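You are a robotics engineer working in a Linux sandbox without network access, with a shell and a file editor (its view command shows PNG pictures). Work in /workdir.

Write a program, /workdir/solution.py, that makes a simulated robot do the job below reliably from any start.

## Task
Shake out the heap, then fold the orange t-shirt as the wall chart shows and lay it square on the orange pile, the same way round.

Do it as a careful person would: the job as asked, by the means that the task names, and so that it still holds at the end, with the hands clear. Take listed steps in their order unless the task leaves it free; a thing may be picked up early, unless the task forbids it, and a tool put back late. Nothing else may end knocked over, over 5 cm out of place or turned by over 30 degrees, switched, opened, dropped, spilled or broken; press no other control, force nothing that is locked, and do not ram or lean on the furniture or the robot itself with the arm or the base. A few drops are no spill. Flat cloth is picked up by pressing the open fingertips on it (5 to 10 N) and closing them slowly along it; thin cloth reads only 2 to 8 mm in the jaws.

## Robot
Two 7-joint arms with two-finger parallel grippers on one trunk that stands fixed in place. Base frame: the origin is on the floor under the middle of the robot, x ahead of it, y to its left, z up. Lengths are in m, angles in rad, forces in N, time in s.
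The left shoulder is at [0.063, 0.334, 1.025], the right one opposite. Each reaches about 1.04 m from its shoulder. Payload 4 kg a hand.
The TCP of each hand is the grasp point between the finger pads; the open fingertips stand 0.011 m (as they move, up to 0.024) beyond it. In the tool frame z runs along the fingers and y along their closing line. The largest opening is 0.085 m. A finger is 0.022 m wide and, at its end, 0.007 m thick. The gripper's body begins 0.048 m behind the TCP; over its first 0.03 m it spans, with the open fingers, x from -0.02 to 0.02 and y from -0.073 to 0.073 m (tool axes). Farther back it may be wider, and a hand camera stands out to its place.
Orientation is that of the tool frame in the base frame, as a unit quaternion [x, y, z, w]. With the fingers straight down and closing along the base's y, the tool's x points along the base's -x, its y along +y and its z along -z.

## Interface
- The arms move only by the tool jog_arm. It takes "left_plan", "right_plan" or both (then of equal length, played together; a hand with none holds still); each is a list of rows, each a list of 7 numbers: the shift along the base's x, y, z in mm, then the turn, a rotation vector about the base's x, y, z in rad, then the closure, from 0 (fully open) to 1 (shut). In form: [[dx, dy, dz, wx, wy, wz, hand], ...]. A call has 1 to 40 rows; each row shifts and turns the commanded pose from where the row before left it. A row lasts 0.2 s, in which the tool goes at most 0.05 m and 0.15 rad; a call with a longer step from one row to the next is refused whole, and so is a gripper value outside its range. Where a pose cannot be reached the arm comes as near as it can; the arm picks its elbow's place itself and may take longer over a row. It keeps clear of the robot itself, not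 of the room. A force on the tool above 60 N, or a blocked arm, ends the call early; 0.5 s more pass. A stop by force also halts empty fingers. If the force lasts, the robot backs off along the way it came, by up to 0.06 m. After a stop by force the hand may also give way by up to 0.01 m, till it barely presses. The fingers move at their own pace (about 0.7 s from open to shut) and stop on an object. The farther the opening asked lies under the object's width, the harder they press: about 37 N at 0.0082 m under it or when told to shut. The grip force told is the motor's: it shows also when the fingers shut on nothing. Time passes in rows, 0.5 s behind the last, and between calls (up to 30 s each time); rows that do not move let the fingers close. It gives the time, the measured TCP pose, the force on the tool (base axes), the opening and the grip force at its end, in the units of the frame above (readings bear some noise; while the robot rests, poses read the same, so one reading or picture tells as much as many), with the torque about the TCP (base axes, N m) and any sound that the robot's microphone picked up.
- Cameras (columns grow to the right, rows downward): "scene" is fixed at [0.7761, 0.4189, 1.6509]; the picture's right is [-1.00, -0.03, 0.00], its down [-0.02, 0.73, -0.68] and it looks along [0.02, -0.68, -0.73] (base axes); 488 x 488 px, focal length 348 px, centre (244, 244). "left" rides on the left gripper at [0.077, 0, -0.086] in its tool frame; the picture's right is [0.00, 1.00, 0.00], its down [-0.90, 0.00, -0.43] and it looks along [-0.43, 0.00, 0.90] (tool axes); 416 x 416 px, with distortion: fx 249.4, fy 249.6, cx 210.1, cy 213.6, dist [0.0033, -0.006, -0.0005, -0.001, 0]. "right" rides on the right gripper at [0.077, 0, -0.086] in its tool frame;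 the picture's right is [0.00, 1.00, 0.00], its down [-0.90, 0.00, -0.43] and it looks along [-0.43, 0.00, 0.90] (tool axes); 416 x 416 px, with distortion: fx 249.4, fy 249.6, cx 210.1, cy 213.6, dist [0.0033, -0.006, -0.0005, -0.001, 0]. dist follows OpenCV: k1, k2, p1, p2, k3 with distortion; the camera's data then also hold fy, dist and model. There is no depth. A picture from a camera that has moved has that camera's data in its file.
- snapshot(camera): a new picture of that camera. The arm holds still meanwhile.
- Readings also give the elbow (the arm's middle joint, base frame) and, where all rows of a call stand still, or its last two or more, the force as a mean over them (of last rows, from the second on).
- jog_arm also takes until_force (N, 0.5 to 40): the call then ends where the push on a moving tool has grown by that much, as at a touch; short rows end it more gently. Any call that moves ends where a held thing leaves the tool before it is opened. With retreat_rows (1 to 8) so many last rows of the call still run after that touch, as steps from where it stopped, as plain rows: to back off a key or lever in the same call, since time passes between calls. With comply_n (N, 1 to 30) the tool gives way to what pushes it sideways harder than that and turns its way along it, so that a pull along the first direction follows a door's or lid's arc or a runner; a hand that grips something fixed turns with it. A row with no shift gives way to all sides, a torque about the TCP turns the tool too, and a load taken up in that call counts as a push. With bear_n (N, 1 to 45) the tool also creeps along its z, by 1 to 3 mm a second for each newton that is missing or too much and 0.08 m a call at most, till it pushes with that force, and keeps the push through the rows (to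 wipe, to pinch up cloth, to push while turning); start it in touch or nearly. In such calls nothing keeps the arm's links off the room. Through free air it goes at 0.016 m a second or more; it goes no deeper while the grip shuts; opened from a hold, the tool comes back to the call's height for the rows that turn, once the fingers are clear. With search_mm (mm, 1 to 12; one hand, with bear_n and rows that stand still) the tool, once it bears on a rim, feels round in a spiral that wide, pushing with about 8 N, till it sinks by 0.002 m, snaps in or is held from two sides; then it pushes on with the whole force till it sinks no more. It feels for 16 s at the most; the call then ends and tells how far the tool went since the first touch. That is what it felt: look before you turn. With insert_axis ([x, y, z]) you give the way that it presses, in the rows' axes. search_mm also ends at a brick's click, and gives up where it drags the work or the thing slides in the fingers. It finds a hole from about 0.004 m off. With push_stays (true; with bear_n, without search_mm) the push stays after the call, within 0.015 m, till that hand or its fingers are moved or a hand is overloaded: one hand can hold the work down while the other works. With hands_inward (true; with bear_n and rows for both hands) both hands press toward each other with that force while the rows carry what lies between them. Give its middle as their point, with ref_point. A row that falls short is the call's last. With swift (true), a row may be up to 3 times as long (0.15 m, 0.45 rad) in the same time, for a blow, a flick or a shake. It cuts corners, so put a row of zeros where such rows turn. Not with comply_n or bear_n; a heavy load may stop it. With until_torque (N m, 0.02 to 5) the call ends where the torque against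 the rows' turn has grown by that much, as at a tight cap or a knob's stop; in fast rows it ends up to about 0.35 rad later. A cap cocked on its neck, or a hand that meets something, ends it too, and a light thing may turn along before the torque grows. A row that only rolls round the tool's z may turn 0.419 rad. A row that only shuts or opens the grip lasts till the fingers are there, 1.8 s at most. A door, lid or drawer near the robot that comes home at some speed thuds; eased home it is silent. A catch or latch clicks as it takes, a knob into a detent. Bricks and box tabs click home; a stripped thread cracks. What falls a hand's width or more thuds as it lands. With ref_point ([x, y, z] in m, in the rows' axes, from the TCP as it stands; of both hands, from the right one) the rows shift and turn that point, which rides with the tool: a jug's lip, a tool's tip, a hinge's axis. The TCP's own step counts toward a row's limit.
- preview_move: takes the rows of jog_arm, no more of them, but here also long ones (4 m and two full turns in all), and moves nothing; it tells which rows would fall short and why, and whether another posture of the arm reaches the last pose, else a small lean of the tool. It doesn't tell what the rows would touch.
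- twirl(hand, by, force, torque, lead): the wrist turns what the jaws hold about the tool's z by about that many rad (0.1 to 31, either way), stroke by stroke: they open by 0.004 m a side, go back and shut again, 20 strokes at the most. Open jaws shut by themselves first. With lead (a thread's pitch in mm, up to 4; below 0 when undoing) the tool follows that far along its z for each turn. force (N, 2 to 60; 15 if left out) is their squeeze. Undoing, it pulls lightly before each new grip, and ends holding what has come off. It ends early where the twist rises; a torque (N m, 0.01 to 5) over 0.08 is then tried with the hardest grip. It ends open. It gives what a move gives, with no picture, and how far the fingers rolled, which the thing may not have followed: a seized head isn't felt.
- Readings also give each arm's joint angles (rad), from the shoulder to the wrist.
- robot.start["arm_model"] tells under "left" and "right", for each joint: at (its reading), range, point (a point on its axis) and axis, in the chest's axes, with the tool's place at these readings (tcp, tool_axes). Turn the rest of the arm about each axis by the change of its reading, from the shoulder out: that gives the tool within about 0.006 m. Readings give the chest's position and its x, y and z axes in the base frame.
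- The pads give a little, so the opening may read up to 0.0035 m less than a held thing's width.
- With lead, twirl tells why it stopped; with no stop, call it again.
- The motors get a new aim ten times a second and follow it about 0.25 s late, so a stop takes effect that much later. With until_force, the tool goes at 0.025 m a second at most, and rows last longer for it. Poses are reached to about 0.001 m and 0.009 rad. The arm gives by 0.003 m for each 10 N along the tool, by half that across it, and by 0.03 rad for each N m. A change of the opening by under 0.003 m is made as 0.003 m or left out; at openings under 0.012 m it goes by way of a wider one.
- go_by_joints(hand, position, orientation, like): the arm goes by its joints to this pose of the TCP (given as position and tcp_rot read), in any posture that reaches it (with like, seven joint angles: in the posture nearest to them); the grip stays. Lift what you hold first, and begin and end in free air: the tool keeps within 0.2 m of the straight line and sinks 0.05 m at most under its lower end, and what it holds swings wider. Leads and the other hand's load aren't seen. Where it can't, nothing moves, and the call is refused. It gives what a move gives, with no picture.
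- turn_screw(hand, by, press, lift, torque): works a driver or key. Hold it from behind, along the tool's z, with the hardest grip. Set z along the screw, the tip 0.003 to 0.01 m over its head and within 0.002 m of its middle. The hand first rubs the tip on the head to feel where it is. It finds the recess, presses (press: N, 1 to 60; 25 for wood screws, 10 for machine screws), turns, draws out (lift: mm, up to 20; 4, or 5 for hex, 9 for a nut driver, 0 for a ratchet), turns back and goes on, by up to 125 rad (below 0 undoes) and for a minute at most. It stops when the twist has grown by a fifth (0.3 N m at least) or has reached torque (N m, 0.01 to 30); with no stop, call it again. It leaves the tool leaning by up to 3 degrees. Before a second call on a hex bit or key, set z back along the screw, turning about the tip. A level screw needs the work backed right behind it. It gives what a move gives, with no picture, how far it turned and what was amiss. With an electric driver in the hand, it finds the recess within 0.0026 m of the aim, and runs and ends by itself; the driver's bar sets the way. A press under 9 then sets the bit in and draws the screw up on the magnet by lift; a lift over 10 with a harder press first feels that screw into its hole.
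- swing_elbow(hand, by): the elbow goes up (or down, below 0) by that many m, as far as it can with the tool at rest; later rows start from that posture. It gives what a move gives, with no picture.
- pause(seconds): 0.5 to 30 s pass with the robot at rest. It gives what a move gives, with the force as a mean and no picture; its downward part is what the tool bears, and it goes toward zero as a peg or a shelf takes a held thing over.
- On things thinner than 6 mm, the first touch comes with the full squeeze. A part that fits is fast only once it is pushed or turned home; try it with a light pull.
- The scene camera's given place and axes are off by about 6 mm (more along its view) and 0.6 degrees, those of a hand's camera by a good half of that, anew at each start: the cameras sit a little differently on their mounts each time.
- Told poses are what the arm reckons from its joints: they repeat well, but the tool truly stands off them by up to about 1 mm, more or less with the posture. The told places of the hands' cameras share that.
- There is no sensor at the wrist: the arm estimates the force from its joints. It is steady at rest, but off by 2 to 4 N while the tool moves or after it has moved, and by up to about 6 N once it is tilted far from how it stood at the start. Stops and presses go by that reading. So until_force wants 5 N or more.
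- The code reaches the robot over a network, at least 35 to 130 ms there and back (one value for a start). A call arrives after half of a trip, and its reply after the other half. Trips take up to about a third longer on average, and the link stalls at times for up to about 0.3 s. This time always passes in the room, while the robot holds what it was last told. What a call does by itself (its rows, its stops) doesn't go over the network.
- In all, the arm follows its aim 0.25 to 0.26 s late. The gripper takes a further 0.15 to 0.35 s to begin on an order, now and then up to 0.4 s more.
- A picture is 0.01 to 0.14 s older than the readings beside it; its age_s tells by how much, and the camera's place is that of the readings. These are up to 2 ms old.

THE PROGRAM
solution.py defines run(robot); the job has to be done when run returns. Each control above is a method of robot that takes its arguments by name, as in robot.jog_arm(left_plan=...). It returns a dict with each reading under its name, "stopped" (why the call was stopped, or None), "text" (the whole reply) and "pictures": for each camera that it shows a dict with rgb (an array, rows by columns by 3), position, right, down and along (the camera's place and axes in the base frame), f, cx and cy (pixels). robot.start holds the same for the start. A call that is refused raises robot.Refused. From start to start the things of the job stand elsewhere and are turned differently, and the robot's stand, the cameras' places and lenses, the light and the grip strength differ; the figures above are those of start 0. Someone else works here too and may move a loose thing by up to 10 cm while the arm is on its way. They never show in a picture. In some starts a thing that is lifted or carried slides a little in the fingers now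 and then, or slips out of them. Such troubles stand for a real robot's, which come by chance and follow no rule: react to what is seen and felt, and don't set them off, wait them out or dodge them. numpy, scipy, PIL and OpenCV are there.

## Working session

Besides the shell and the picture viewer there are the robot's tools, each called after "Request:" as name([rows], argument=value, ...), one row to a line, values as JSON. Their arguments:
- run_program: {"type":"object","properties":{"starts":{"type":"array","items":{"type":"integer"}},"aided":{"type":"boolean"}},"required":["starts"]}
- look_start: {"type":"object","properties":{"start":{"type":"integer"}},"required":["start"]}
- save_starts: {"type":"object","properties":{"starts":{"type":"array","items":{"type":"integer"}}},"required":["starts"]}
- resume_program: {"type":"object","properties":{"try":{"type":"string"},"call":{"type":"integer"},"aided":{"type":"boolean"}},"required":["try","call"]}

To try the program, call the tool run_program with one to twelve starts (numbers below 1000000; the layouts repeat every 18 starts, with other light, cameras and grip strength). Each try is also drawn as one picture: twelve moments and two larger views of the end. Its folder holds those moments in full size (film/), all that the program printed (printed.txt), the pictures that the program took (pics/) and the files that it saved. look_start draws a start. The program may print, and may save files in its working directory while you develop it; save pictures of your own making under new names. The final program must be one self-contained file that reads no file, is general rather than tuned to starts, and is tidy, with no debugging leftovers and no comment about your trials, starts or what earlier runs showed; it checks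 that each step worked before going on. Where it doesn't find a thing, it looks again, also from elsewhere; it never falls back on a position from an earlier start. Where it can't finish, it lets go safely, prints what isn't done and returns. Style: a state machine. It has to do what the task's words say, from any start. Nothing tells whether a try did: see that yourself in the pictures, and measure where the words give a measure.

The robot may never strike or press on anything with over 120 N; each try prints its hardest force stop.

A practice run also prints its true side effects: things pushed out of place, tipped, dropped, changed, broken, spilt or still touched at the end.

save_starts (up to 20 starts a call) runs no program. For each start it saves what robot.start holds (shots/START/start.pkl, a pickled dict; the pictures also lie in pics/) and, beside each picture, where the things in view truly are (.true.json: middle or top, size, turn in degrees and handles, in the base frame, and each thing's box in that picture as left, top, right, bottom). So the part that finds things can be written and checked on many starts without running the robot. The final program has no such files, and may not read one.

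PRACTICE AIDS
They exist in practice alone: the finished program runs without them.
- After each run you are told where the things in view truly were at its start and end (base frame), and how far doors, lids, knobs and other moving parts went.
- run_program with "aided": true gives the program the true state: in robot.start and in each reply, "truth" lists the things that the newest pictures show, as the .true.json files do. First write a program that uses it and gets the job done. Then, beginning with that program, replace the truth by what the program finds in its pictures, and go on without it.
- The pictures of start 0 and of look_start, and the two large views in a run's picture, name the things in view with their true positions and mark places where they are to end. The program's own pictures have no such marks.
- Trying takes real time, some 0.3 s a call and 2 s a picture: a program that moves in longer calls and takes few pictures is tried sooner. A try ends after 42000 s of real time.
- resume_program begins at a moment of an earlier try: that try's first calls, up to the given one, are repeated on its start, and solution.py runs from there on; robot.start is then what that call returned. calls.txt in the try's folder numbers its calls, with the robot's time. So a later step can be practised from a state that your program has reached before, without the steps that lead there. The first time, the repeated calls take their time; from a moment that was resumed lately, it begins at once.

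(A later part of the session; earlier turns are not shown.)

```bash
cd /workdir && cat dev/debug.py && cat dev/dry.py && cat dev/dry_steps.py && cat dev/offline.py && cat views.py mont.py
```

```text
# ================= development only =================
import sys, time, traceback, pickle
_LOG = open("log.txt", "w"); _T0 = time.time(); _print = print
def log(*a):
    _LOG.write(" ".join(str(x) for x in a) + "\n"); _LOG.flush()
def print(*a):
    log("PRINT", *a); _print(*a)
def fmt(v):
    if isinstance(v, Frame): return "F(%.3f %.3f %.0fdeg)" % (*v.origin, np.degrees(v.angle))
    if isinstance(v, Cloth): return "Cloth(%.3f p%.0f)" % (v.area, v.print_area * 1e4)
    if isinstance(v, HeldPair): return "Pair(%.3f %.2f)" % (v.span, v.angle)
    if isinstance(v, (bool, np.bool_)): return str(bool(v))
    if isinstance(v, (float, int, np.floating)): return "%.3f" % v
    if isinstance(v, np.ndarray) and v.size <= 16: return str(np.round(v, 3).tolist()).replace(" ", "")
    return None
class Enough(Exception): pass
class Spy:
    def __init__(self, robot):
        self.r, self.start, self.Refused, self.n, self.clock, self.truth = robot, robot.start, robot.Refused, BASE, robot.start.get("clock", 0), None
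    def __getattr__(self, name):
        def call(**k):
            try:
                R = getattr(self.r, name)(**k)
            except self.r.Refused as e:
                log("      ! REFUSED", name, str(e)[:200]); raise
            self.n += 1; self.clock = R.get("clock", self.clock)
            f, who = sys._getframe(1), []
            while f and f.f_code.co_name != "run":
                who.append(f.f_code.co_name); f = f.f_back
            who = [w for w in who if w not in ("play", "move")]
            if name == "snapshot":
                s = next((t for t in R.get("truth") or [] if t["name"] == "orange t-shirt"), None); self.truth = s
                self.pile = [t for t in R.get("truth") or [] if t["name"].startswith("folded")]
                if s: log("  #%d snap" % self.n, k["camera"], str({q: s[q] for q in ("own_corners", "neck", "lies_open", "top_z")}).replace(" ", ""))
                return R
            hands = [h for h in HANDS if h + "_plan" in k or k.get("hand") == h]
            log("  #%d [%.0f/%.0f] %s" % (self.n, time.time() - _T0, self.clock, "<".join(who[:2])), *["| %s %s F%s w%.1f q%s" % (h[0], np.round(R[h + "_position"], 3).tolist(), np.round(R[h + "_ft_force"]).astype(int).tolist(), R[h + "_grip_width"] * 1000, np.round(R[h + "_joint angles"], 1).tolist()) for h in hands])
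            for line in R["text"].split("\n"):
                if not line.startswith(("clock", "left_", "right_", "chest", "stops so far")) and "joints allow" not in line:
                    log("      !", line[:220])
            if "carry" in who and who[who.index("carry") + 1] in PEEK:
                for cam in PEEK[who[who.index("carry") + 1]]:
                    self.snapshot(camera=cam)
            return R
        return call
_cloth_init = Cloth.__init__; _count = [0]; _spy = [None]; _state = [""]
def _init(self, *a, **k):
    _cloth_init(self, *a, **k)
    im = self.image.copy()
    cs, _ = cv2.findContours(np.uint8(self.mask), cv2.RETR_EXTERNAL, cv2.CHAIN_APPROX_NONE)
    if _spy[0].truth:
        for i, p in enumerate(_spy[0].truth["own_corners"] + [_spy[0].truth["neck"]]):
            c = tuple(int(round(v)) for v in cells_of(np.array(p[:2]))); cv2.circle(im, c, 2, (0, 255, 255), -1); cv2.putText(im, str(i), (c[0] + 4, c[1]), 0, 0.4, (0, 255, 255), 1)
    cv2.imwrite("v%03d_%s.png" % (_spy[0].n, _state[0]), im[..., ::-1])
Cloth.__init__ = _init
STATES = "survey shake_out assess open_up lay_sideways spread fold_left slide_over fold_right fold_hem turn_over inspect relay recover".split()
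def _profile(frame, event, arg):
    name = frame.f_code.co_name
    if event == "call" and name in STATES and isinstance(frame.f_locals.get("self"), Job):
        _state[0] = name; log("STATE %s at #%d [%.0f/%.0f]" % (name, _spy[0].n, time.time() - _T0, _spy[0].clock))
    if event == "return" and (name in STATES or name in WATCH) and "self" in frame.f_locals:
        log("   = %s -> %s" % (name, getattr(arg, "__name__", fmt(arg))), *["%s=%s" % (k, fmt(v)) for k, v in frame.f_locals.items() if fmt(v)], *(["job.hem=%s pile=%s up=%s" % (fmt(frame.f_locals["self"].hem), fmt(frame.f_locals["self"].pile), frame.f_locals["self"].face_up)] if name in STATES else []))
def _guard(name):
    f = getattr(Job, name)
    def g(self, *a):
        if name != "recover":
            if STOP(name, self, _spy[0], time.time() - _T0): raise Enough(name)
            pickle.dump({k: (v.origin, v.angle) if isinstance(v, Frame) else v for k, v in vars(self).items() if k not in ("robot", "arms", "shirt")}, open("job_%03d_%s.pkl" % (_spy[0].n, name), "wb"))
        return f(self, *a)
    g.__name__ = name
    setattr(Job, name, g)
for _n in STATES:
    if hasattr(Job, _n): _guard(_n)
def run(robot):
    _spy[0] = spy = Spy(robot)
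    job = Job(spy)
    if ENTRY:
        for k, v in ENTRY[1].items():
            setattr(job, k, Frame(*v) if k in ("pile", "hem") and v is not None else np.array(v) if k == "mount" else v)
        def entry():
            for h in HANDS:
                if job.arms.width(h) < 0.015: job.arms.pose[h] = job.arms.pose[h].shifted(opening=0.0)
            return getattr(job, ENTRY[0])
        job.survey = entry
    sys.setprofile(_profile)
    try:
        job.run()
    except Enough as e:
        sys.setprofile(None); print("dev stop before", e)
    except Exception:
        sys.setprofile(None); print(traceback.format_exc())
    sys.setprofile(None)
    log("mount", np.round(job.mount * 1000, 1), "true pile", [(t["centre"], t["yaw"]) for t in getattr(spy, "pile", [])])
    AFTER(job)
def side_look(job):
    if _state[0] in ("inspect", "relay"):
        p = job.pile
        job.arms.travel("right", Pose([*p.at(0.13, -0.27), 0.85, p.angle + np.pi / 2, 0, 1.3, 0.08]))
        job.robot.snapshot(camera="right")
BASE, ENTRY, PEEK, WATCH, AFTER = 0, None, {}, ("see_left_fold",), side_look
STOP = lambda name, job, spy, real: False
import pickle,os,json,numpy as np
from PIL import Image
os.chdir('/workdir'); src=''.join(open('src/'+f).read() for f in sorted(os.listdir('src')) if f.endswith('.py')); exec(compile(src,'solution','exec'))
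def load(f):
    p=json.load(open(f[:-4]+'.json')); p['rgb']=np.array(Image.open(f).convert('RGB')); return p
class Fake:
    class Refused(Exception): pass
    def __init__(s):
        s.start=pickle.load(open('shots/1/start.pkl','rb')); s.R={k:v for k,v in s.start.items() if k!='pictures'}; s.R.update(stopped=None,text=''); s.pics=[]; s.rows=0; s.log=[]
    def check(s,h):
        z=Rot.from_quat(s.R[h+'_tcp_rot']).apply([0,0,1]); p=np.array(s.R[h+'_position']); w=p-WRIST*z; d=np.linalg.norm(w-SHOULDER[h])
        s.log.append((h,d,w[0],p))
    def jog_arm(s,**k):
        for h in HANDS:
            for r in k.get(h+'_plan',[]):
                m=3 if k.get('swift') else 1
                assert np.linalg.norm(r[:3])<=50*m and np.linalg.norm(r[3:6])<=.15*m,r
                s.R[h+'_position']=list(np.array(s.R[h+'_position'])+np.array(r[:3])/1000); s.R[h+'_tcp_rot']=(Rot.from_rotvec(r[3:6])*Rot.from_quat(s.R[h+'_tcp_rot'])).as_quat(); s.R[h+'_grip_width']=max(.003,(1-r[6])*.0852); s.check(h)
        s.rows+=max(len(k.get(h+'_plan',[])) for h in HANDS); json.dumps(k)
        return dict(s.R)
    def go_by_joints(s,hand,position,orientation,like):
        s.R[hand+'_position']=position; s.R[hand+'_tcp_rot']=orientation; s.check(hand)
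        if max(abs(like[k]) for k in (0,2,4,6))>2.8 or abs(like[5])>1.9: print('  posture',hand,np.round(like,1))
        return dict(s.R)
    def snapshot(s,camera):
        f=s.pics.pop(0) if len(s.pics)>1 else s.pics[0]
        return dict(pictures={camera:load('runs/'+f+'_right.png')})
r=Fake(); j=Job(r)
def do(name,*pics):
    r.pics=list(pics); r.rows=0; r.log=[]
    n=getattr(j,name)()
    print(name,'->',getattr(n,'__name__',n),'rows',r.rows,*['%s d %.3f..%.3f wx %.2f z %.3f'%(h,min(l[1] for l in r.log if l[0]==h),max(l[1] for l in r.log if l[0]==h),min(l[2] for l in r.log if l[0]==h),min(l[3][2] for l in r.log if l[0]==h)) for h in HANDS if any(l[0]==h for l in r.log)])
if __name__=='__main__':
    exec(open('dev/dry_steps.py').read())
PILE='020_start1/pics/138'
do('survey','004_start1/pics/003','004_start1/pics/003',PILE); print(j.pile.origin,j.pile.angle,j.mount)
j.pile=Frame((.813,.03),.05)
do('shake_out','004_start1/pics/003')
do('open_up','004_start1/pics/013')
do('open_up','004_start10/pics/027')
do('assess','004_start10/pics/041')
do('lay_sideways')
j.face_up=True; j.hem=Frame((.59,-.225),1.57); j.shirt.points=np.array([j.hem.at(d,a) for d in np.arange(0,.3,.004) for a in np.arange(-.15,.151,.004)])
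do('spread')
import glob
S='007_start1/pics/'+sorted(glob.glob('runs/007_start1/pics/*right.png'))[-1][-13:-10]
do('assess',S); print(j.hem.origin,j.hem.angle,[sleeve_edge(j.shirt,j.hem,h) for h in HANDS])
do('spread')
do('fold_left',S)
F=['017_start1/pics/'+f[-13:-10] for f in sorted(glob.glob('runs/017_start1/pics/*right.png'))]
do('slide_over','016_start1/pics/'+sorted(glob.glob('runs/016_start1/pics/*right.png'))[-1][-13:-10])
do('slide_over',F[-3]); print(j.hem.origin,j.hem.angle)
do('fold_right')
do('fold_hem',F[-1]); print(j.hem.origin,j.hem.angle)
do('turn_over',PILE,'019_start1/pics/113')
for c,a in (((.581,0),.07),((.623,-.04),.42),((.628,-.032),-.35)):
    j.see_pile=lambda:True; j.pile=Frame(np.array(c)+heading(a)*.1125,a); do('turn_over','019_start1/pics/113')
do('inspect',PILE); print(j.not_done)
j.arms.pose['right']=j.arms.pose['right'].shifted(opening=0); j.arms.reading['right_grip_width']=.003; print(j.recover(j.spread)); j.clear_hands()
import json,glob,re,ast,sys,time
from PIL import Image
exec(open('/workdir/src/a_geometry.py').read()+open('/workdir/src/b_vision.py').read())
def load(f):
    p=json.load(open(f[:-4]+'.json')); p['rgb']=np.array(Image.open(f).convert('RGB')); return p
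def truth_pile(s):
    T=json.load(open(glob.glob('/workdir/shots/%d/pics/*scene.true.json'%(s%18))[0])); T=T if isinstance(T,list) else T.get('things',T)
    t=[t for t in T if t['name'].startswith('folded')][0]; a=np.radians(t['yaw']+90)
    return Frame(np.array(t['centre'][:2])+heading(a)*0.1125,a)
def draw(c,pts=(),frame=None,text=''):
    im=c.image.copy()
    cs,_=cv2.findContours(np.uint8(c.mask),cv2.RETR_EXTERNAL,cv2.CHAIN_APPROX_NONE); cv2.drawContours(im,cs,-1,(255,255,255),1)
    for p in cells_of(c.print).round().astype(int): im[p[1],p[0]]=(0,0,255)
    for p in pts: cv2.circle(im,tuple(int(round(v)) for v in cells_of(np.asarray(p)[:2])),3,(0,255,255),-1)
    if frame: cv2.line(im,*[tuple(int(round(v)) for v in cells_of(frame.at(0,a))) for a in (-.15,.15)],(255,0,255),1)
    cv2.putText(im,text,(185,75),0,0.5,(255,255,255),1)
    return im
def sheet(ims,cols,name='m.png',crop=(60,325,180,500),scale=1):
    ims=[cv2.resize(i[crop[0]:crop[1],crop[2]:crop[3]],None,fx=scale,fy=scale,interpolation=cv2.INTER_AREA) for i in ims]
    while len(ims)%cols: ims.append(ims[0]*0)
    Image.fromarray(np.vstack([np.hstack(ims[i:i+cols]) for i in range(0,len(ims),cols)])).save(name)
import sys,glob,numpy as np,cv2
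from PIL import Image
# views.py out scale cols files... : crops of the debug maps
out,sc,cols=sys.argv[1],float(sys.argv[2]),int(sys.argv[3]); ims=[]
for f in sys.argv[4:]:
    im=np.array(Image.open(f).convert('RGB'))
    im=im[60:335,20:340] if 'inspect' in f or 'PILE' in f else im[60:335,170:490]
    c=cv2.resize(im,None,fx=sc,fy=sc,interpolation=cv2.INTER_CUBIC if sc>1 else cv2.INTER_AREA)
    p=f.split('/'); lab=p[1].split('start')[-1]+':'+p[-1][1:-4]
    cv2.putText(c,lab,(3,12),0,0.42,(0,0,0),3); cv2.putText(c,lab,(3,12),0,0.42,(255,255,255),1); ims.append(c)
while len(ims)%cols: ims.append(np.zeros_like(ims[0]))
Image.fromarray(np.vstack([np.hstack(ims[i:i+cols]) for i in range(0,len(ims),cols)])).save(out)
import sys,glob,cv2,numpy as np
from PIL import Image
# usage: mont.py out width cols files...
out,size,cols=sys.argv[1],int(sys.argv[2]),int(sys.argv[3])
ims=[]
for f in sys.argv[4:]:
    try: im=np.array(Image.open(f).convert('RGB'))
    except Exception: im=np.zeros((10,20,3),np.uint8)
    h,w=im.shape[:2]; s=size/w
    c=cv2.resize(im,(size,int(h*s)),interpolation=cv2.INTER_CUBIC if s>1 else cv2.INTER_AREA)
    parts=f.split('/'); lab=(parts[1].split('start')[-1]+':' if parts[0]=='runs' else '')+parts[-1][:-4]
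    cv2.putText(c,lab,(3,14),0,0.45,(0,0,0),3); cv2.putText(c,lab,(3,14),0,0.45,(255,255,255),1)
    ims.append(c)
while len(ims)%cols: ims.append(np.zeros((5,size,3),np.uint8))
rows=[]
for i in range(0,len(ims),cols):
    H=max(a.shape[0] for a in ims[i:i+cols])
    rows.append(np.hstack([np.vstack([a,np.zeros((H-a.shape[0],size,3),np.uint8)]) for a in ims[i:i+cols]]))
Image.fromarray(np.vstack(rows)).save(out)
```

```bash
cd /workdir && ls runs | tail -20 && for d in runs/021_*; do echo -n "$d: "; grep -E '^STATE' $d/log.txt | awk '{printf "%s ", $2}'; echo; done; ls runs/021_start31
```

```text
013_start1
014_start1
015_start1
016_start1
017_start1
018_start1
019_start1
020_start1
021_start30
021_start31
021_start32
021_start33
021_start34
021_start35
021_start36
021_start37
021_start38
021_start39
021_start40
021_start41
runs/021_start30: survey shake_out open_up assess lay_sideways assess spread assess fold_left slide_over assess open_up shake_out open_up assess open_up assess open_up recover shake_out open_up assess open_up assess lay_sideways assess spread recover shake_out open_up assess 
runs/021_start31: survey shake_out open_up assess spread assess fold_left slide_over slide_over fold_right fold_hem turn_over inspect 
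runs/021_start32: survey shake_out open_up assess open_up assess lay_sideways assess spread assess fold_left slide_over assess open_up assess open_up assess shake_out open_up assess open_up assess open_up assess 
runs/021_start33: survey shake_out open_up assess open_up assess lay_sideways assess spread assess fold_left slide_over assess open_up shake_out open_up assess open_up assess open_up assess lay_sideways assess spread recover shake_out open_up assess 
runs/021_start34: survey shake_out open_up assess lay_sideways assess spread assess fold_left slide_over assess open_up shake_out open_up assess open_up assess open_up recover shake_out open_up assess open_up assess lay_sideways assess spread recover shake_out open_up assess 
runs/021_start35: survey shake_out open_up assess open_up assess open_up assess lay_sideways assess open_up assess shake_out open_up assess open_up assess shake_out open_up assess 
runs/021_start36: survey shake_out open_up assess open_up assess shake_out open_up assess open_up assess open_up recover shake_out open_up assess open_up assess lay_sideways assess spread recover shake_out 
runs/021_start37: survey shake_out open_up assess lay_sideways assess spread recover shake_out open_up assess open_up assess lay_sideways assess spread assess lay_sideways assess open_up assess open_up assess lay_sideways assess shake_out 
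runs/021_start38: survey shake_out open_up assess lay_sideways assess spread assess spread assess fold_left slide_over assess open_up shake_out open_up assess open_up assess open_up recover shake_out open_up assess open_up assess lay_sideways assess 
runs/021_start39: survey shake_out open_up assess lay_sideways assess spread recover shake_out open_up assess shake_out open_up assess open_up assess lay_sideways assess open_up assess open_up assess lay_sideways assess spread assess fold_left slide_over assess 
runs/021_start40: survey shake_out open_up assess open_up assess shake_out open_up assess lay_sideways assess open_up assess open_up assess lay_sideways assess spread recover shake_out open_up assess open_up assess lay_sideways assess 
runs/021_start41: survey shake_out open_up assess open_up assess lay_sideways assess spread assess fold_left slide_over slide_over fold_right fold_hem turn_over inspect 
calls.txt
film
film.png
job_000_survey.pkl
job_012_shake_out.pkl
job_022_open_up.pkl
job_036_assess.pkl
job_040_spread.pkl
job_047_assess.pkl
job_051_fold_left.pkl
job_060_slide_over.pkl
job_069_slide_over.pkl
job_073_fold_right.pkl
job_080_fold_hem.pkl
job_092_turn_over.pkl
job_107_inspect.pkl
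log.txt
pics
printed.txt
solution.py
v012_survey.png
v015_shake_out.png
v025_open_up.png
v040_assess.png
v051_assess.png
v054_fold_left.png
v064_slide_over.png
v073_slide_over.png
v084_fold_hem.png
v096_turn_over.png
v099_turn_over.png
v111_inspect.png
```

```bash
cd /workdir && for s in 30 31 32 33 34 35 36 37 38 39 40 41; do grep -E '^(STATE|   = assess)' runs/021_start$s/log.txt | awk -v s=$s '/^STATE/{prev=cur; cur=$2; next} {print s, prev, $0}' | grep -E '^[0-9]+ open_up' | sed -E 's/ +/ /g; s/job.hem=//; s/pile=.*//' | cut -c1-150; done | head -70; cat dev/cfg.py
```

```text
30 open_up = assess -> lay_sideways width=0.309 quality=0.998 shirt=Cloth(0.093 p0) F(0.719 -0.434 -8deg) 
30 open_up = assess -> open_up width=0.290 quality=0.847 shirt=Cloth(0.072 p5) F(0.581 -0.541 -58deg) 
30 open_up = assess -> open_up width=0.317 quality=0.840 shirt=Cloth(0.091 p35) F(0.701 -0.453 -34deg) 
30 open_up = assess -> open_up width=0.306 quality=0.795 shirt=Cloth(0.076 p26) F(0.660 -0.442 -2deg) 
30 open_up = assess -> lay_sideways width=0.303 quality=0.990 shirt=Cloth(0.097 p0) F(0.728 -0.348 4deg) 
30 open_up = assess -> open_up width=0.305 quality=0.762 shirt=Cloth(0.102 p33) F(0.714 -0.402 8deg) 
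31 open_up = assess -> spread width=0.314 quality=1.000 slack=False sleeves=True shirt=Cloth(0.118 p0) F(0.749 -0.393 -1deg) 
32 open_up = assess -> open_up width=0.294 quality=0.848 shirt=Cloth(0.079 p0) F(0.666 -0.456 -26deg) 
32 open_up = assess -> lay_sideways width=0.308 quality=1.000 shirt=Cloth(0.092 p0) F(0.714 -0.438 -3deg) 
32 open_up = assess -> open_up width=0.252 quality=0.835 shirt=Cloth(0.067 p0) F(0.580 -0.551 -54deg) 
32 open_up = assess -> shake_out width=0.332 quality=0.794 shirt=Cloth(0.120 p37) F(0.598 -0.183 86deg) 
32 open_up = assess -> open_up width=0.280 quality=0.780 shirt=Cloth(0.109 p0) F(0.654 -0.564 -52deg) 
32 open_up = assess -> open_up width=0.330 quality=0.725 shirt=Cloth(0.096 p30) F(0.690 -0.455 -23deg) 
32 open_up = assess -> lay_sideways width=0.296 quality=0.981 shirt=Cloth(0.093 p0) F(0.709 -0.345 1deg) 
33 open_up = assess -> open_up width=0.345 quality=0.825 shirt=Cloth(0.079 p0) F(0.654 -0.476 -17deg) 
33 open_up = assess -> lay_sideways width=0.304 quality=0.999 shirt=Cloth(0.088 p0) F(0.680 -0.437 -9deg) 
33 open_up = assess -> open_up width=0.307 quality=0.872 shirt=Cloth(0.072 p0) F(0.599 -0.540 -62deg) 
33 open_up = assess -> open_up width=0.327 quality=0.821 shirt=Cloth(0.087 p30) F(0.585 -0.251 75deg) 
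33 open_up = assess -> lay_sideways width=0.303 quality=0.998 shirt=Cloth(0.093 p0) F(0.698 -0.354 -3deg) 
33 open_up = assess -> open_up width=0.259 quality=0.805 shirt=Cloth(0.069 p0) F(0.568 -0.273 44deg) 
34 open_up = assess -> lay_sideways width=0.302 quality=0.970 shirt=Cloth(0.082 p0) F(0.689 -0.471 -21deg) 
34 open_up = assess -> open_up width=0.299 quality=0.884 shirt=Cloth(0.069 p3) F(0.590 -0.543 -54deg) 
34 open_up = assess -> open_up width=0.324 quality=0.835 shirt=Cloth(0.106 p39) F(0.720 -0.470 -37deg) 
34 open_up = assess -> open_up width=0.314 quality=0.783 shirt=Cloth(0.072 p19) F(0.659 -0.398 -2deg) 
34 open_up = assess -> lay_sideways width=0.310 quality=0.997 shirt=Cloth(0.100 p0) F(0.728 -0.399 0deg) 
34 open_up = assess -> open_up width=0.290 quality=0.780 shirt=Cloth(0.106 p19) F(0.562 -0.266 72deg) 
35 open_up = assess -> open_up width=0.328 quality=0.851 shirt=Cloth(0.067 p0) F(0.608 -0.274 33deg) 
35 open_up = assess -> open_up width=0.315 quality=0.791 shirt=Cloth(0.094 p4) F(0.723 -0.381 8deg) 
35 open_up = assess -> lay_sideways width=0.308 quality=0.991 shirt=Cloth(0.099 p0) F(0.729 -0.402 0deg) 
35 open_up = assess -> shake_out width=0.301 quality=0.770 shirt=Cloth(0.081 p3) F(0.667 -0.450 -7deg) 
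35 open_up = assess -> open_up width=0.193 quality=0.652 shirt=Cloth(0.077 p0) F(0.546 -0.183 86deg) 
35 open_up = assess -> shake_out shirt=Cloth(0.054 p0) F(0.546 -0.183 86deg) 
35 open_up = assess -> open_up width=0.275 quality=0.766 shirt=Cloth(0.058 p0) F(0.547 -0.516 -41deg) 
36 open_up = assess -> open_up width=0.264 quality=0.845 shirt=Cloth(0.079 p0) F(0.695 -0.459 -17deg) 
36 open_up = assess -> shake_out shirt=Cloth(0.046 p0) F(0.695 -0.459 -17deg) 
36 open_up = assess -> open_up width=0.318 quality=0.865 shirt=Cloth(0.066 p12) F(0.593 -0.253 37deg) 
36 open_up = assess -> open_up width=0.249 quality=0.793 shirt=Cloth(0.086 p0) F(0.756 -0.427 -14deg) 
36 open_up = assess -> open_up width=0.325 quality=0.837 shirt=Cloth(0.077 p6) F(0.629 -0.458 -30deg) 
36 open_up = assess -> lay_sideways width=0.308 quality=0.996 shirt=Cloth(0.095 p0) F(0.703 -0.430 -5deg) 
37 open_up = assess -> lay_sideways width=0.310 quality=1.000 shirt=Cloth(0.106 p0) F(0.744 -0.399 -2deg) 
37 open_up = assess -> open_up width=0.316 quality=0.773 shirt=Cloth(0.087 p0) F(0.692 -0.393 8deg) 
37 open_up = assess -> lay_sideways width=0.305 quality=0.996 shirt=Cloth(0.098 p7) F(0.721 -0.404 2deg) 
37 open_up = assess -> open_up width=0.343 quality=0.793 shirt=Cloth(0.073 p0) F(0.638 -0.502 -22deg) 
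37 open_up = assess -> lay_sideways width=0.296 quality=0.987 shirt=Cloth(0.084 p0) F(0.702 -0.414 -1deg) 
38 open_up = assess -> lay_sideways width=0.291 quality=0.976 shirt=Cloth(0.092 p0) F(0.733 -0.425 -5deg) 
38 open_up = assess -> open_up width=0.310 quality=0.867 shirt=Cloth(0.068 p4) F(0.591 -0.523 -51deg) 
38 open_up = assess -> open_up width=0.325 quality=0.855 shirt=Cloth(0.094 p35) F(0.710 -0.447 -34deg) 
38 open_up = assess -> open_up width=0.305 quality=0.755 shirt=Cloth(0.082 p28) F(0.679 -0.458 -7deg) 
38 open_up = assess -> lay_sideways width=0.308 quality=1.000 shirt=Cloth(0.098 p0) F(0.722 -0.373 2deg) 
39 open_up = assess -> lay_sideways width=0.312 quality=0.999 shirt=Cloth(0.108 p0) F(0.742 -0.397 2deg) 
39 open_up = assess -> shake_out shirt=Cloth(0.054 p3) F(0.586 -0.225 90deg) 
39 open_up = assess -> open_up width=0.352 quality=0.812 shirt=Cloth(0.096 p0) F(0.687 -0.378 18deg) 
39 open_up = assess -> lay_sideways width=0.300 quality=0.988 shirt=Cloth(0.096 p9) F(0.725 -0.428 0deg) 
39 open_up = assess -> open_up width=0.288 quality=0.858 shirt=Cloth(0.074 p0) F(0.601 -0.276 50deg) 
39 open_up = assess -> lay_sideways width=0.290 quality=0.996 shirt=Cloth(0.082 p0) F(0.667 -0.452 -18deg) 
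40 open_up = assess -> open_up width=0.328 quality=0.847 shirt=Cloth(0.074 p0) F(0.644 -0.468 -16deg) 
40 open_up = assess -> shake_out shirt=Cloth(0.051 p0) F(0.644 -0.468 -16deg) 
40 open_up = assess -> lay_sideways width=0.305 quality=0.966 shirt=Cloth(0.094 p0) F(0.723 -0.385 4deg) 
40 open_up = assess -> open_up width=0.277 quality=0.742 shirt=Cloth(0.076 p0) F(0.659 -0.450 -7deg) 
40 open_up = assess -> lay_sideways width=0.306 quality=0.993 shirt=Cloth(0.088 p0) F(0.689 -0.410 -10deg) 
40 open_up = assess -> open_up width=0.314 quality=0.751 shirt=Cloth(0.072 p0) F(0.642 -0.496 -17deg) 
40 open_up = assess -> lay_sideways width=0.310 quality=0.996 shirt=Cloth(0.096 p0) F(0.705 -0.411 -5deg) 
41 open_up = assess -> open_up width=0.283 quality=0.802 shirt=Cloth(0.066 p0) F(0.642 -0.445 -25deg) 
41 open_up = assess -> lay_sideways width=0.308 quality=0.993 shirt=Cloth(0.090 p0) F(0.711 -0.447 -5deg) 
PEEK = {"fold_right": ["left"], "fold_hem": ["left", "right"]}
STOP = lambda name, job, spy, real: real > 4200 and name in ("shake_out", "open_up", "lay_sideways", "spread") or real > 6000
```

```bash
cd /workdir && F=""; for s in 30 31 32 33 34 35 36 37 38 39 40 41; do d=runs/021_start$s; n=$(grep -E '^STATE' $d/log.txt | awk '{if(($2=="lay_sideways"||$2=="spread")&&pp=="open_up"){print substr($4,2)}; pp=p; p=$2}' | head -2); for k in $n; do F="$F $(printf '%s/v%03d_assess.png' $d $k)"; done; done; echo $F | wc -w; python3 views.py m.png 1 5 $F
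```

```text
19
```

View /workdir/m.png

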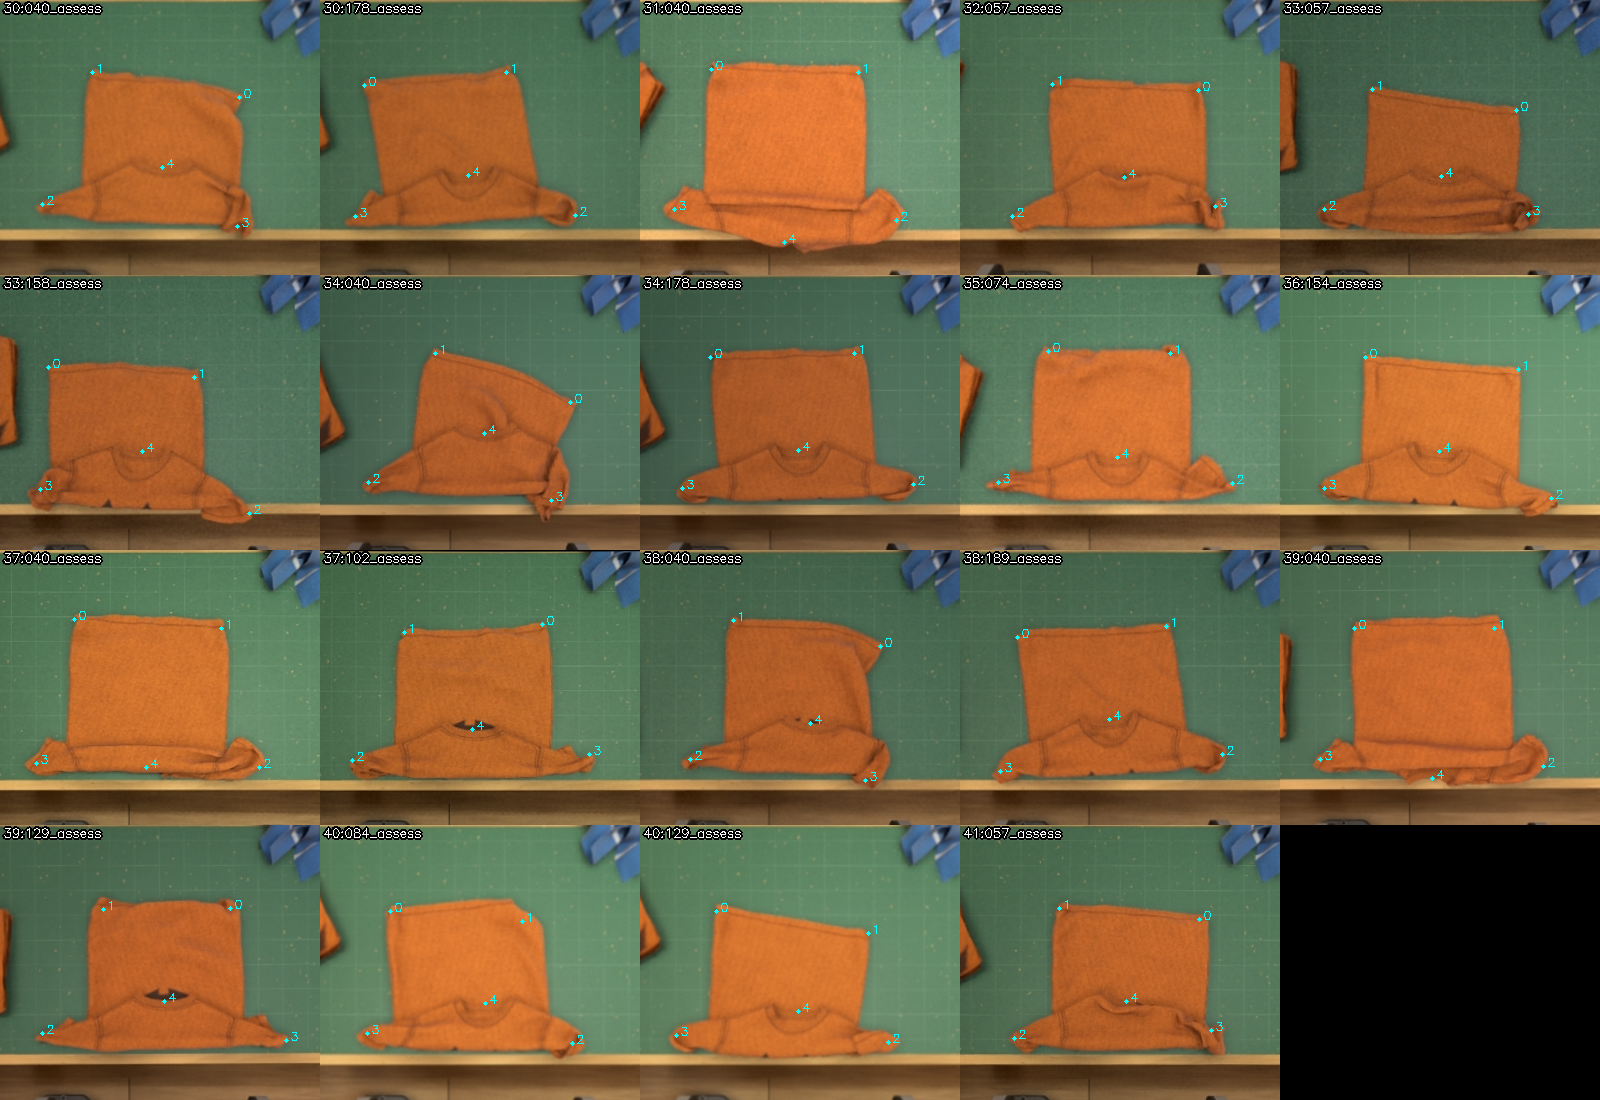

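```bash
cd /workdir && F=""; for s in 30 31 32 33 34 37 38 39 41; do d=runs/021_start$s; F="$F $(ls $d/v*_fold_left.png 2>/dev/null | head -1) $(ls $d/v*_slide_over.png 2>/dev/null | head -1)"; done; echo $F | wc -w; python3 views.py m.png 1.25 4 $F
```

```text
16
```

View /workdir/m.png

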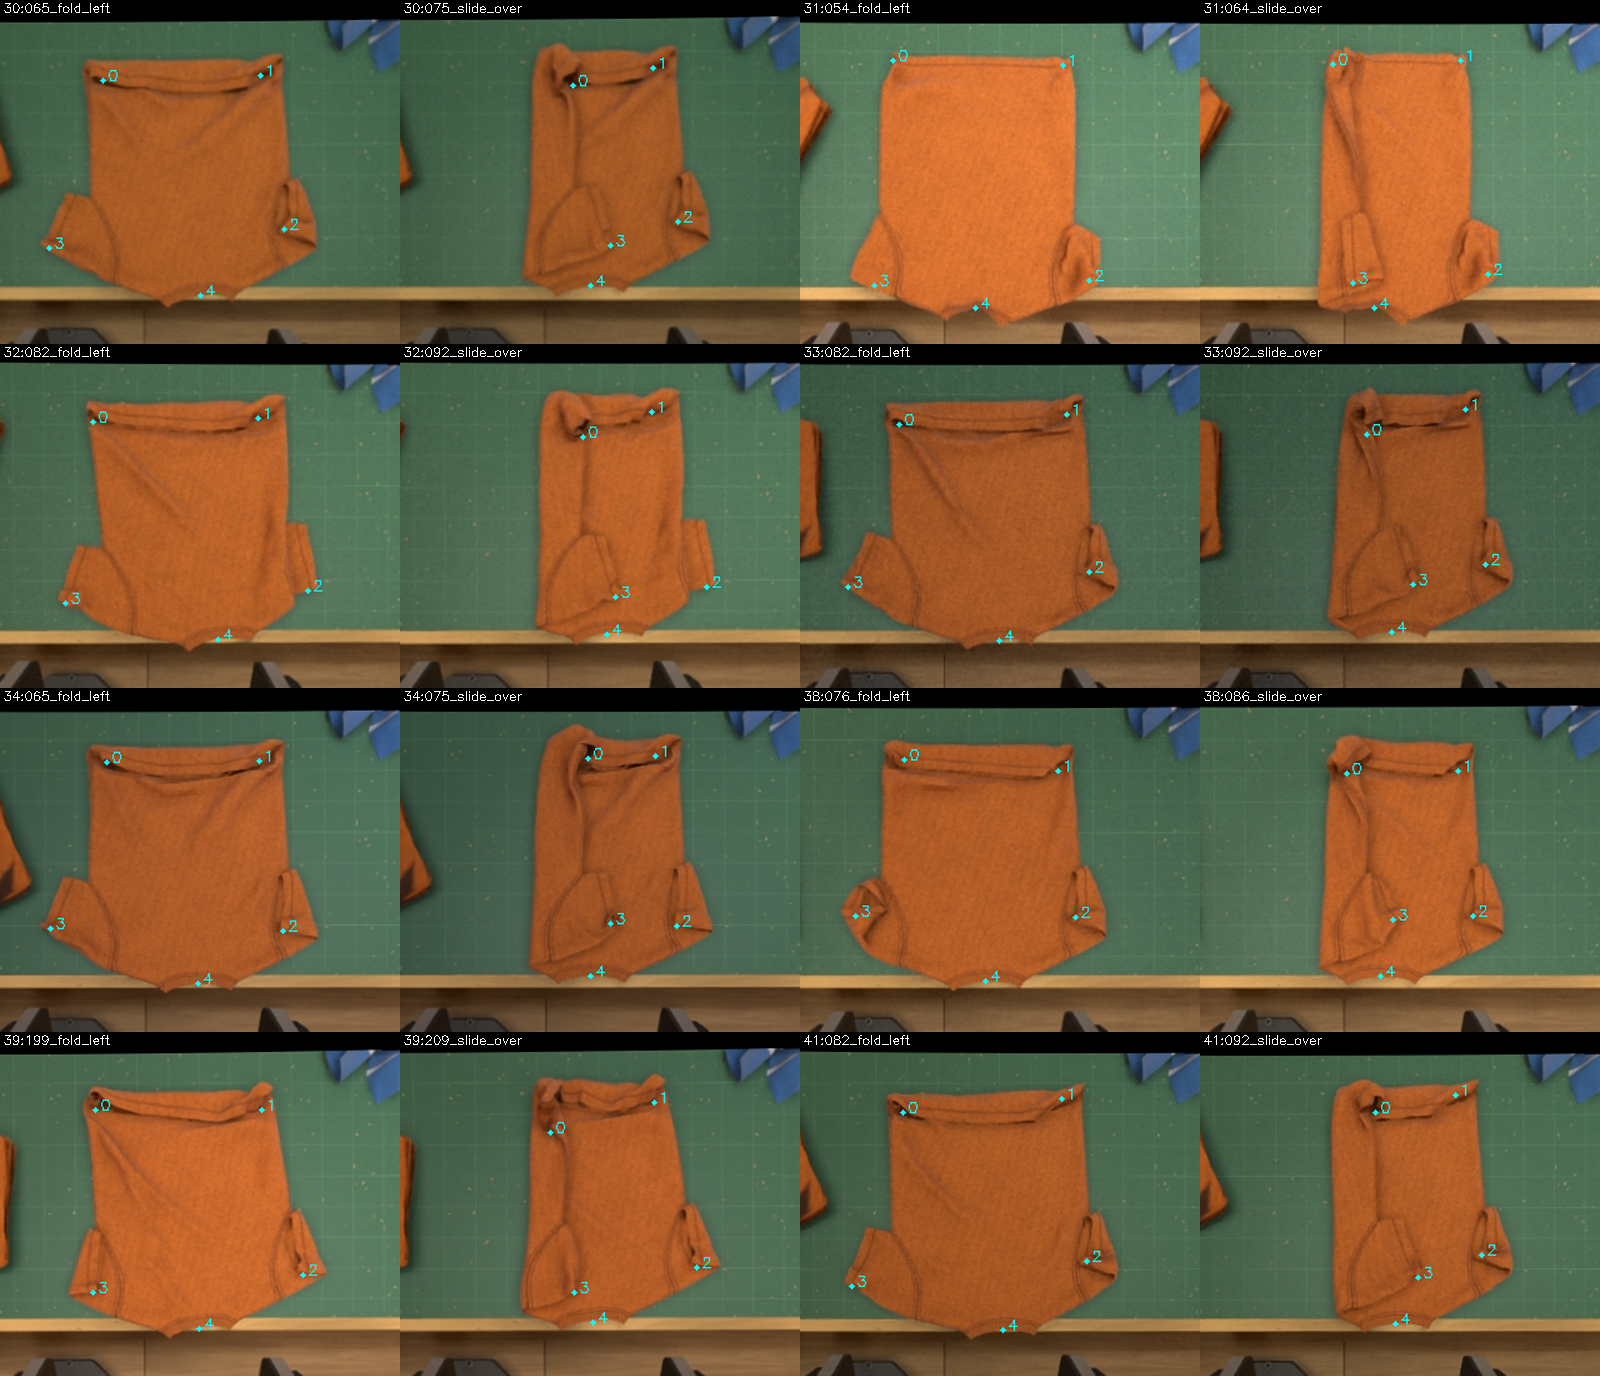

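```bash
cd /workdir && grep -hE "PRINT|REFUSED" runs/021_*/log.txt | sed -E 's/[0-9]+\.[0-9]+/N/g' | cut -c1-170 | sort | uniq -c | sort -rn | head -20; grep -B6 -A3 -m1 "PRINT" runs/021_start34/log.txt | cut -c1-260; grep -B5 -A1 -m1 "PRINT" runs/021_start37/log.txt | cut -c1-260; grep -h "snap" runs/021_start31/log.txt | sed -E 's/.*lies_open/lies_open/' | tr '\n' ' '
```

```text
     12       ! REFUSED go_by_joints it found no way there; nothing moved
      7 PRINT spread: the left hand does not hold the shirt
      6 PRINT dev stop before open_up
      4 PRINT open_up: the left hand does not hold the shirt
      2 PRINT putting the shirt down: stopped in row 7 (left hand): the arm was blocked (arm near the other arm); the commanded pose is now the measured one
      2 PRINT dev stop before spread
      2 PRINT Not done: the shirt does not lie square on the pile.
      1 PRINT putting the shirt down: stopped in row 8 (left hand): the arm was blocked (arm near the other arm); the commanded pose is now the measured one
      1 PRINT dev stop before shake_out
      1 PRINT dev stop before lay_sideways
  #128 [2825/363] travel<come_down | l [0.423, -0.412, 0.9] F[0, 0, 1] w40.0 q[1.0, 1.0, -0.3, 1.1, 0.8, 0.4, -0.8]
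      ! left hand out of reach, approached as far as the arm can: row 16 (row 16: the arm would meet the other arm; short by 0.039 m and 0.052 rad)
  #129 [2826/364] come_down<pinch | l [0.423, -0.413, 0.899] F[0, 0, 1] w43.9 q[1.0, 1.0, -0.3, 1.1, 0.8, 0.4, -0.8] | r [0.779, -0.315, 0.88] F[2, -1, -1] w74.2 q[0.0, 1.2, 0.1, 0.2, -0.1, 1.7, 0.0]
      ! left hand out of reach, approached as far as the arm can: row 1 (row 1: the arm would meet the other arm; short by 0.043 m and 0.07 rad)
  #130 [2828/368] pinch<open_up | l [0.423, -0.413, 0.875] F[0, -1, 1] w0.0 q[1.1, 1.0, -0.2, 1.2, 0.8, 0.3, -0.8] | r [0.778, -0.315, 0.863] F[1, 0, -2] w0.0 q[0.0, 1.2, 0.1, 0.3, -0.1, 1.6, 0.0]
   = open_up -> None shirt=Cloth(0.106 p39) apex=[0.779,-0.315] job.hem=F(0.720 -0.470 -37deg) pile=F(0.724 0.006 24deg) up=False
PRINT open_up: the left hand does not hold the shirt
STATE recover at #130 [2828/368]
  #131 [2830/370] let_go<put_down | l [0.422, -0.414, 0.896] F[-1, -1, 1] w40.0 q[1.0, 1.0, -0.2, 1.2, 0.8, 0.4, -0.8] | r [0.78, -0.314, 0.883] F[1, -1, 0] w40.0 q[0.0, 1.2, 0.1, 0.2, -0.1, 1.6, 0.0]
      ! left hand out of reach, approached as far as the arm can: row 6 (row 6: the arm would meet the other arm; short by 0.012 m and 0.0 rad)
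      ! left hand out of reach, approached as far as the arm can: row 11 (row 11: the arm would meet the other arm; short by 0.018 m and 0.035 rad)
  #54 [1134/153] come_down<pinch | l [0.473, -0.183, 0.894] F[-1, -1, 1] w43.2 q[0.8, 0.9, -0.3, 0.9, 0.2, 1.3, -0.2] | r [0.714, -0.247, 0.881] F[1, 0, 1] w66.4 q[0.1, 1.0, -0.0, 0.8, 0.0, 1.4, 0.3]
      ! left hand out of reach, approached as far as the arm can: row 1 (row 1: the arm would meet the other arm; short by 0.033 m and 0.052 rad)
  #55 [1136/157] pinch<take_hem | l [0.473, -0.183, 0.867] F[0, 0, 0] w0.0 q[0.8, 1.0, -0.3, 0.9, 0.2, 1.2, -0.2] | r [0.714, -0.247, 0.855] F[0, 0, 0] w0.0 q[0.1, 1.0, -0.0, 0.8, 0.0, 1.3, 0.3]
   = spread -> None job.hem=F(0.591 -0.223 87deg) pile=F(0.807 0.032 4deg) up=False
PRINT spread: the left hand does not hold the shirt
STATE recover at #55 [1136/157]
lies_open':0.18,'top_z':0.857} lies_open':0.18,'top_z':0.857} lies_open':0.18,'top_z':0.857} lies_open':0.18,'top_z':0.857} lies_open':0.18,'top_z':0.857} lies_open':0.4,'top_z':0.794} lies_open':0.82,'top_z':0.765} lies_open':0.87,'top_z':0.78} lies_open':0.87,'top_z':0.78} lies_open':0.68,'top_z':0.779} lies_open':0.71,'top_z':0.767} lies_open':0.5,'top_z':0.779} lies_open':0.5,'top_z':0.785} lies_open':0.25,'top_z':0.797} lies_open':0.25,'top_z':0.797} lies_open':0.25,'top_z':0.799} lies_open':0.25,'top_z':0.799} lies_open':0.3,'top_z':0.818} lies_open':0.3,'top_z':0.818} 
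```

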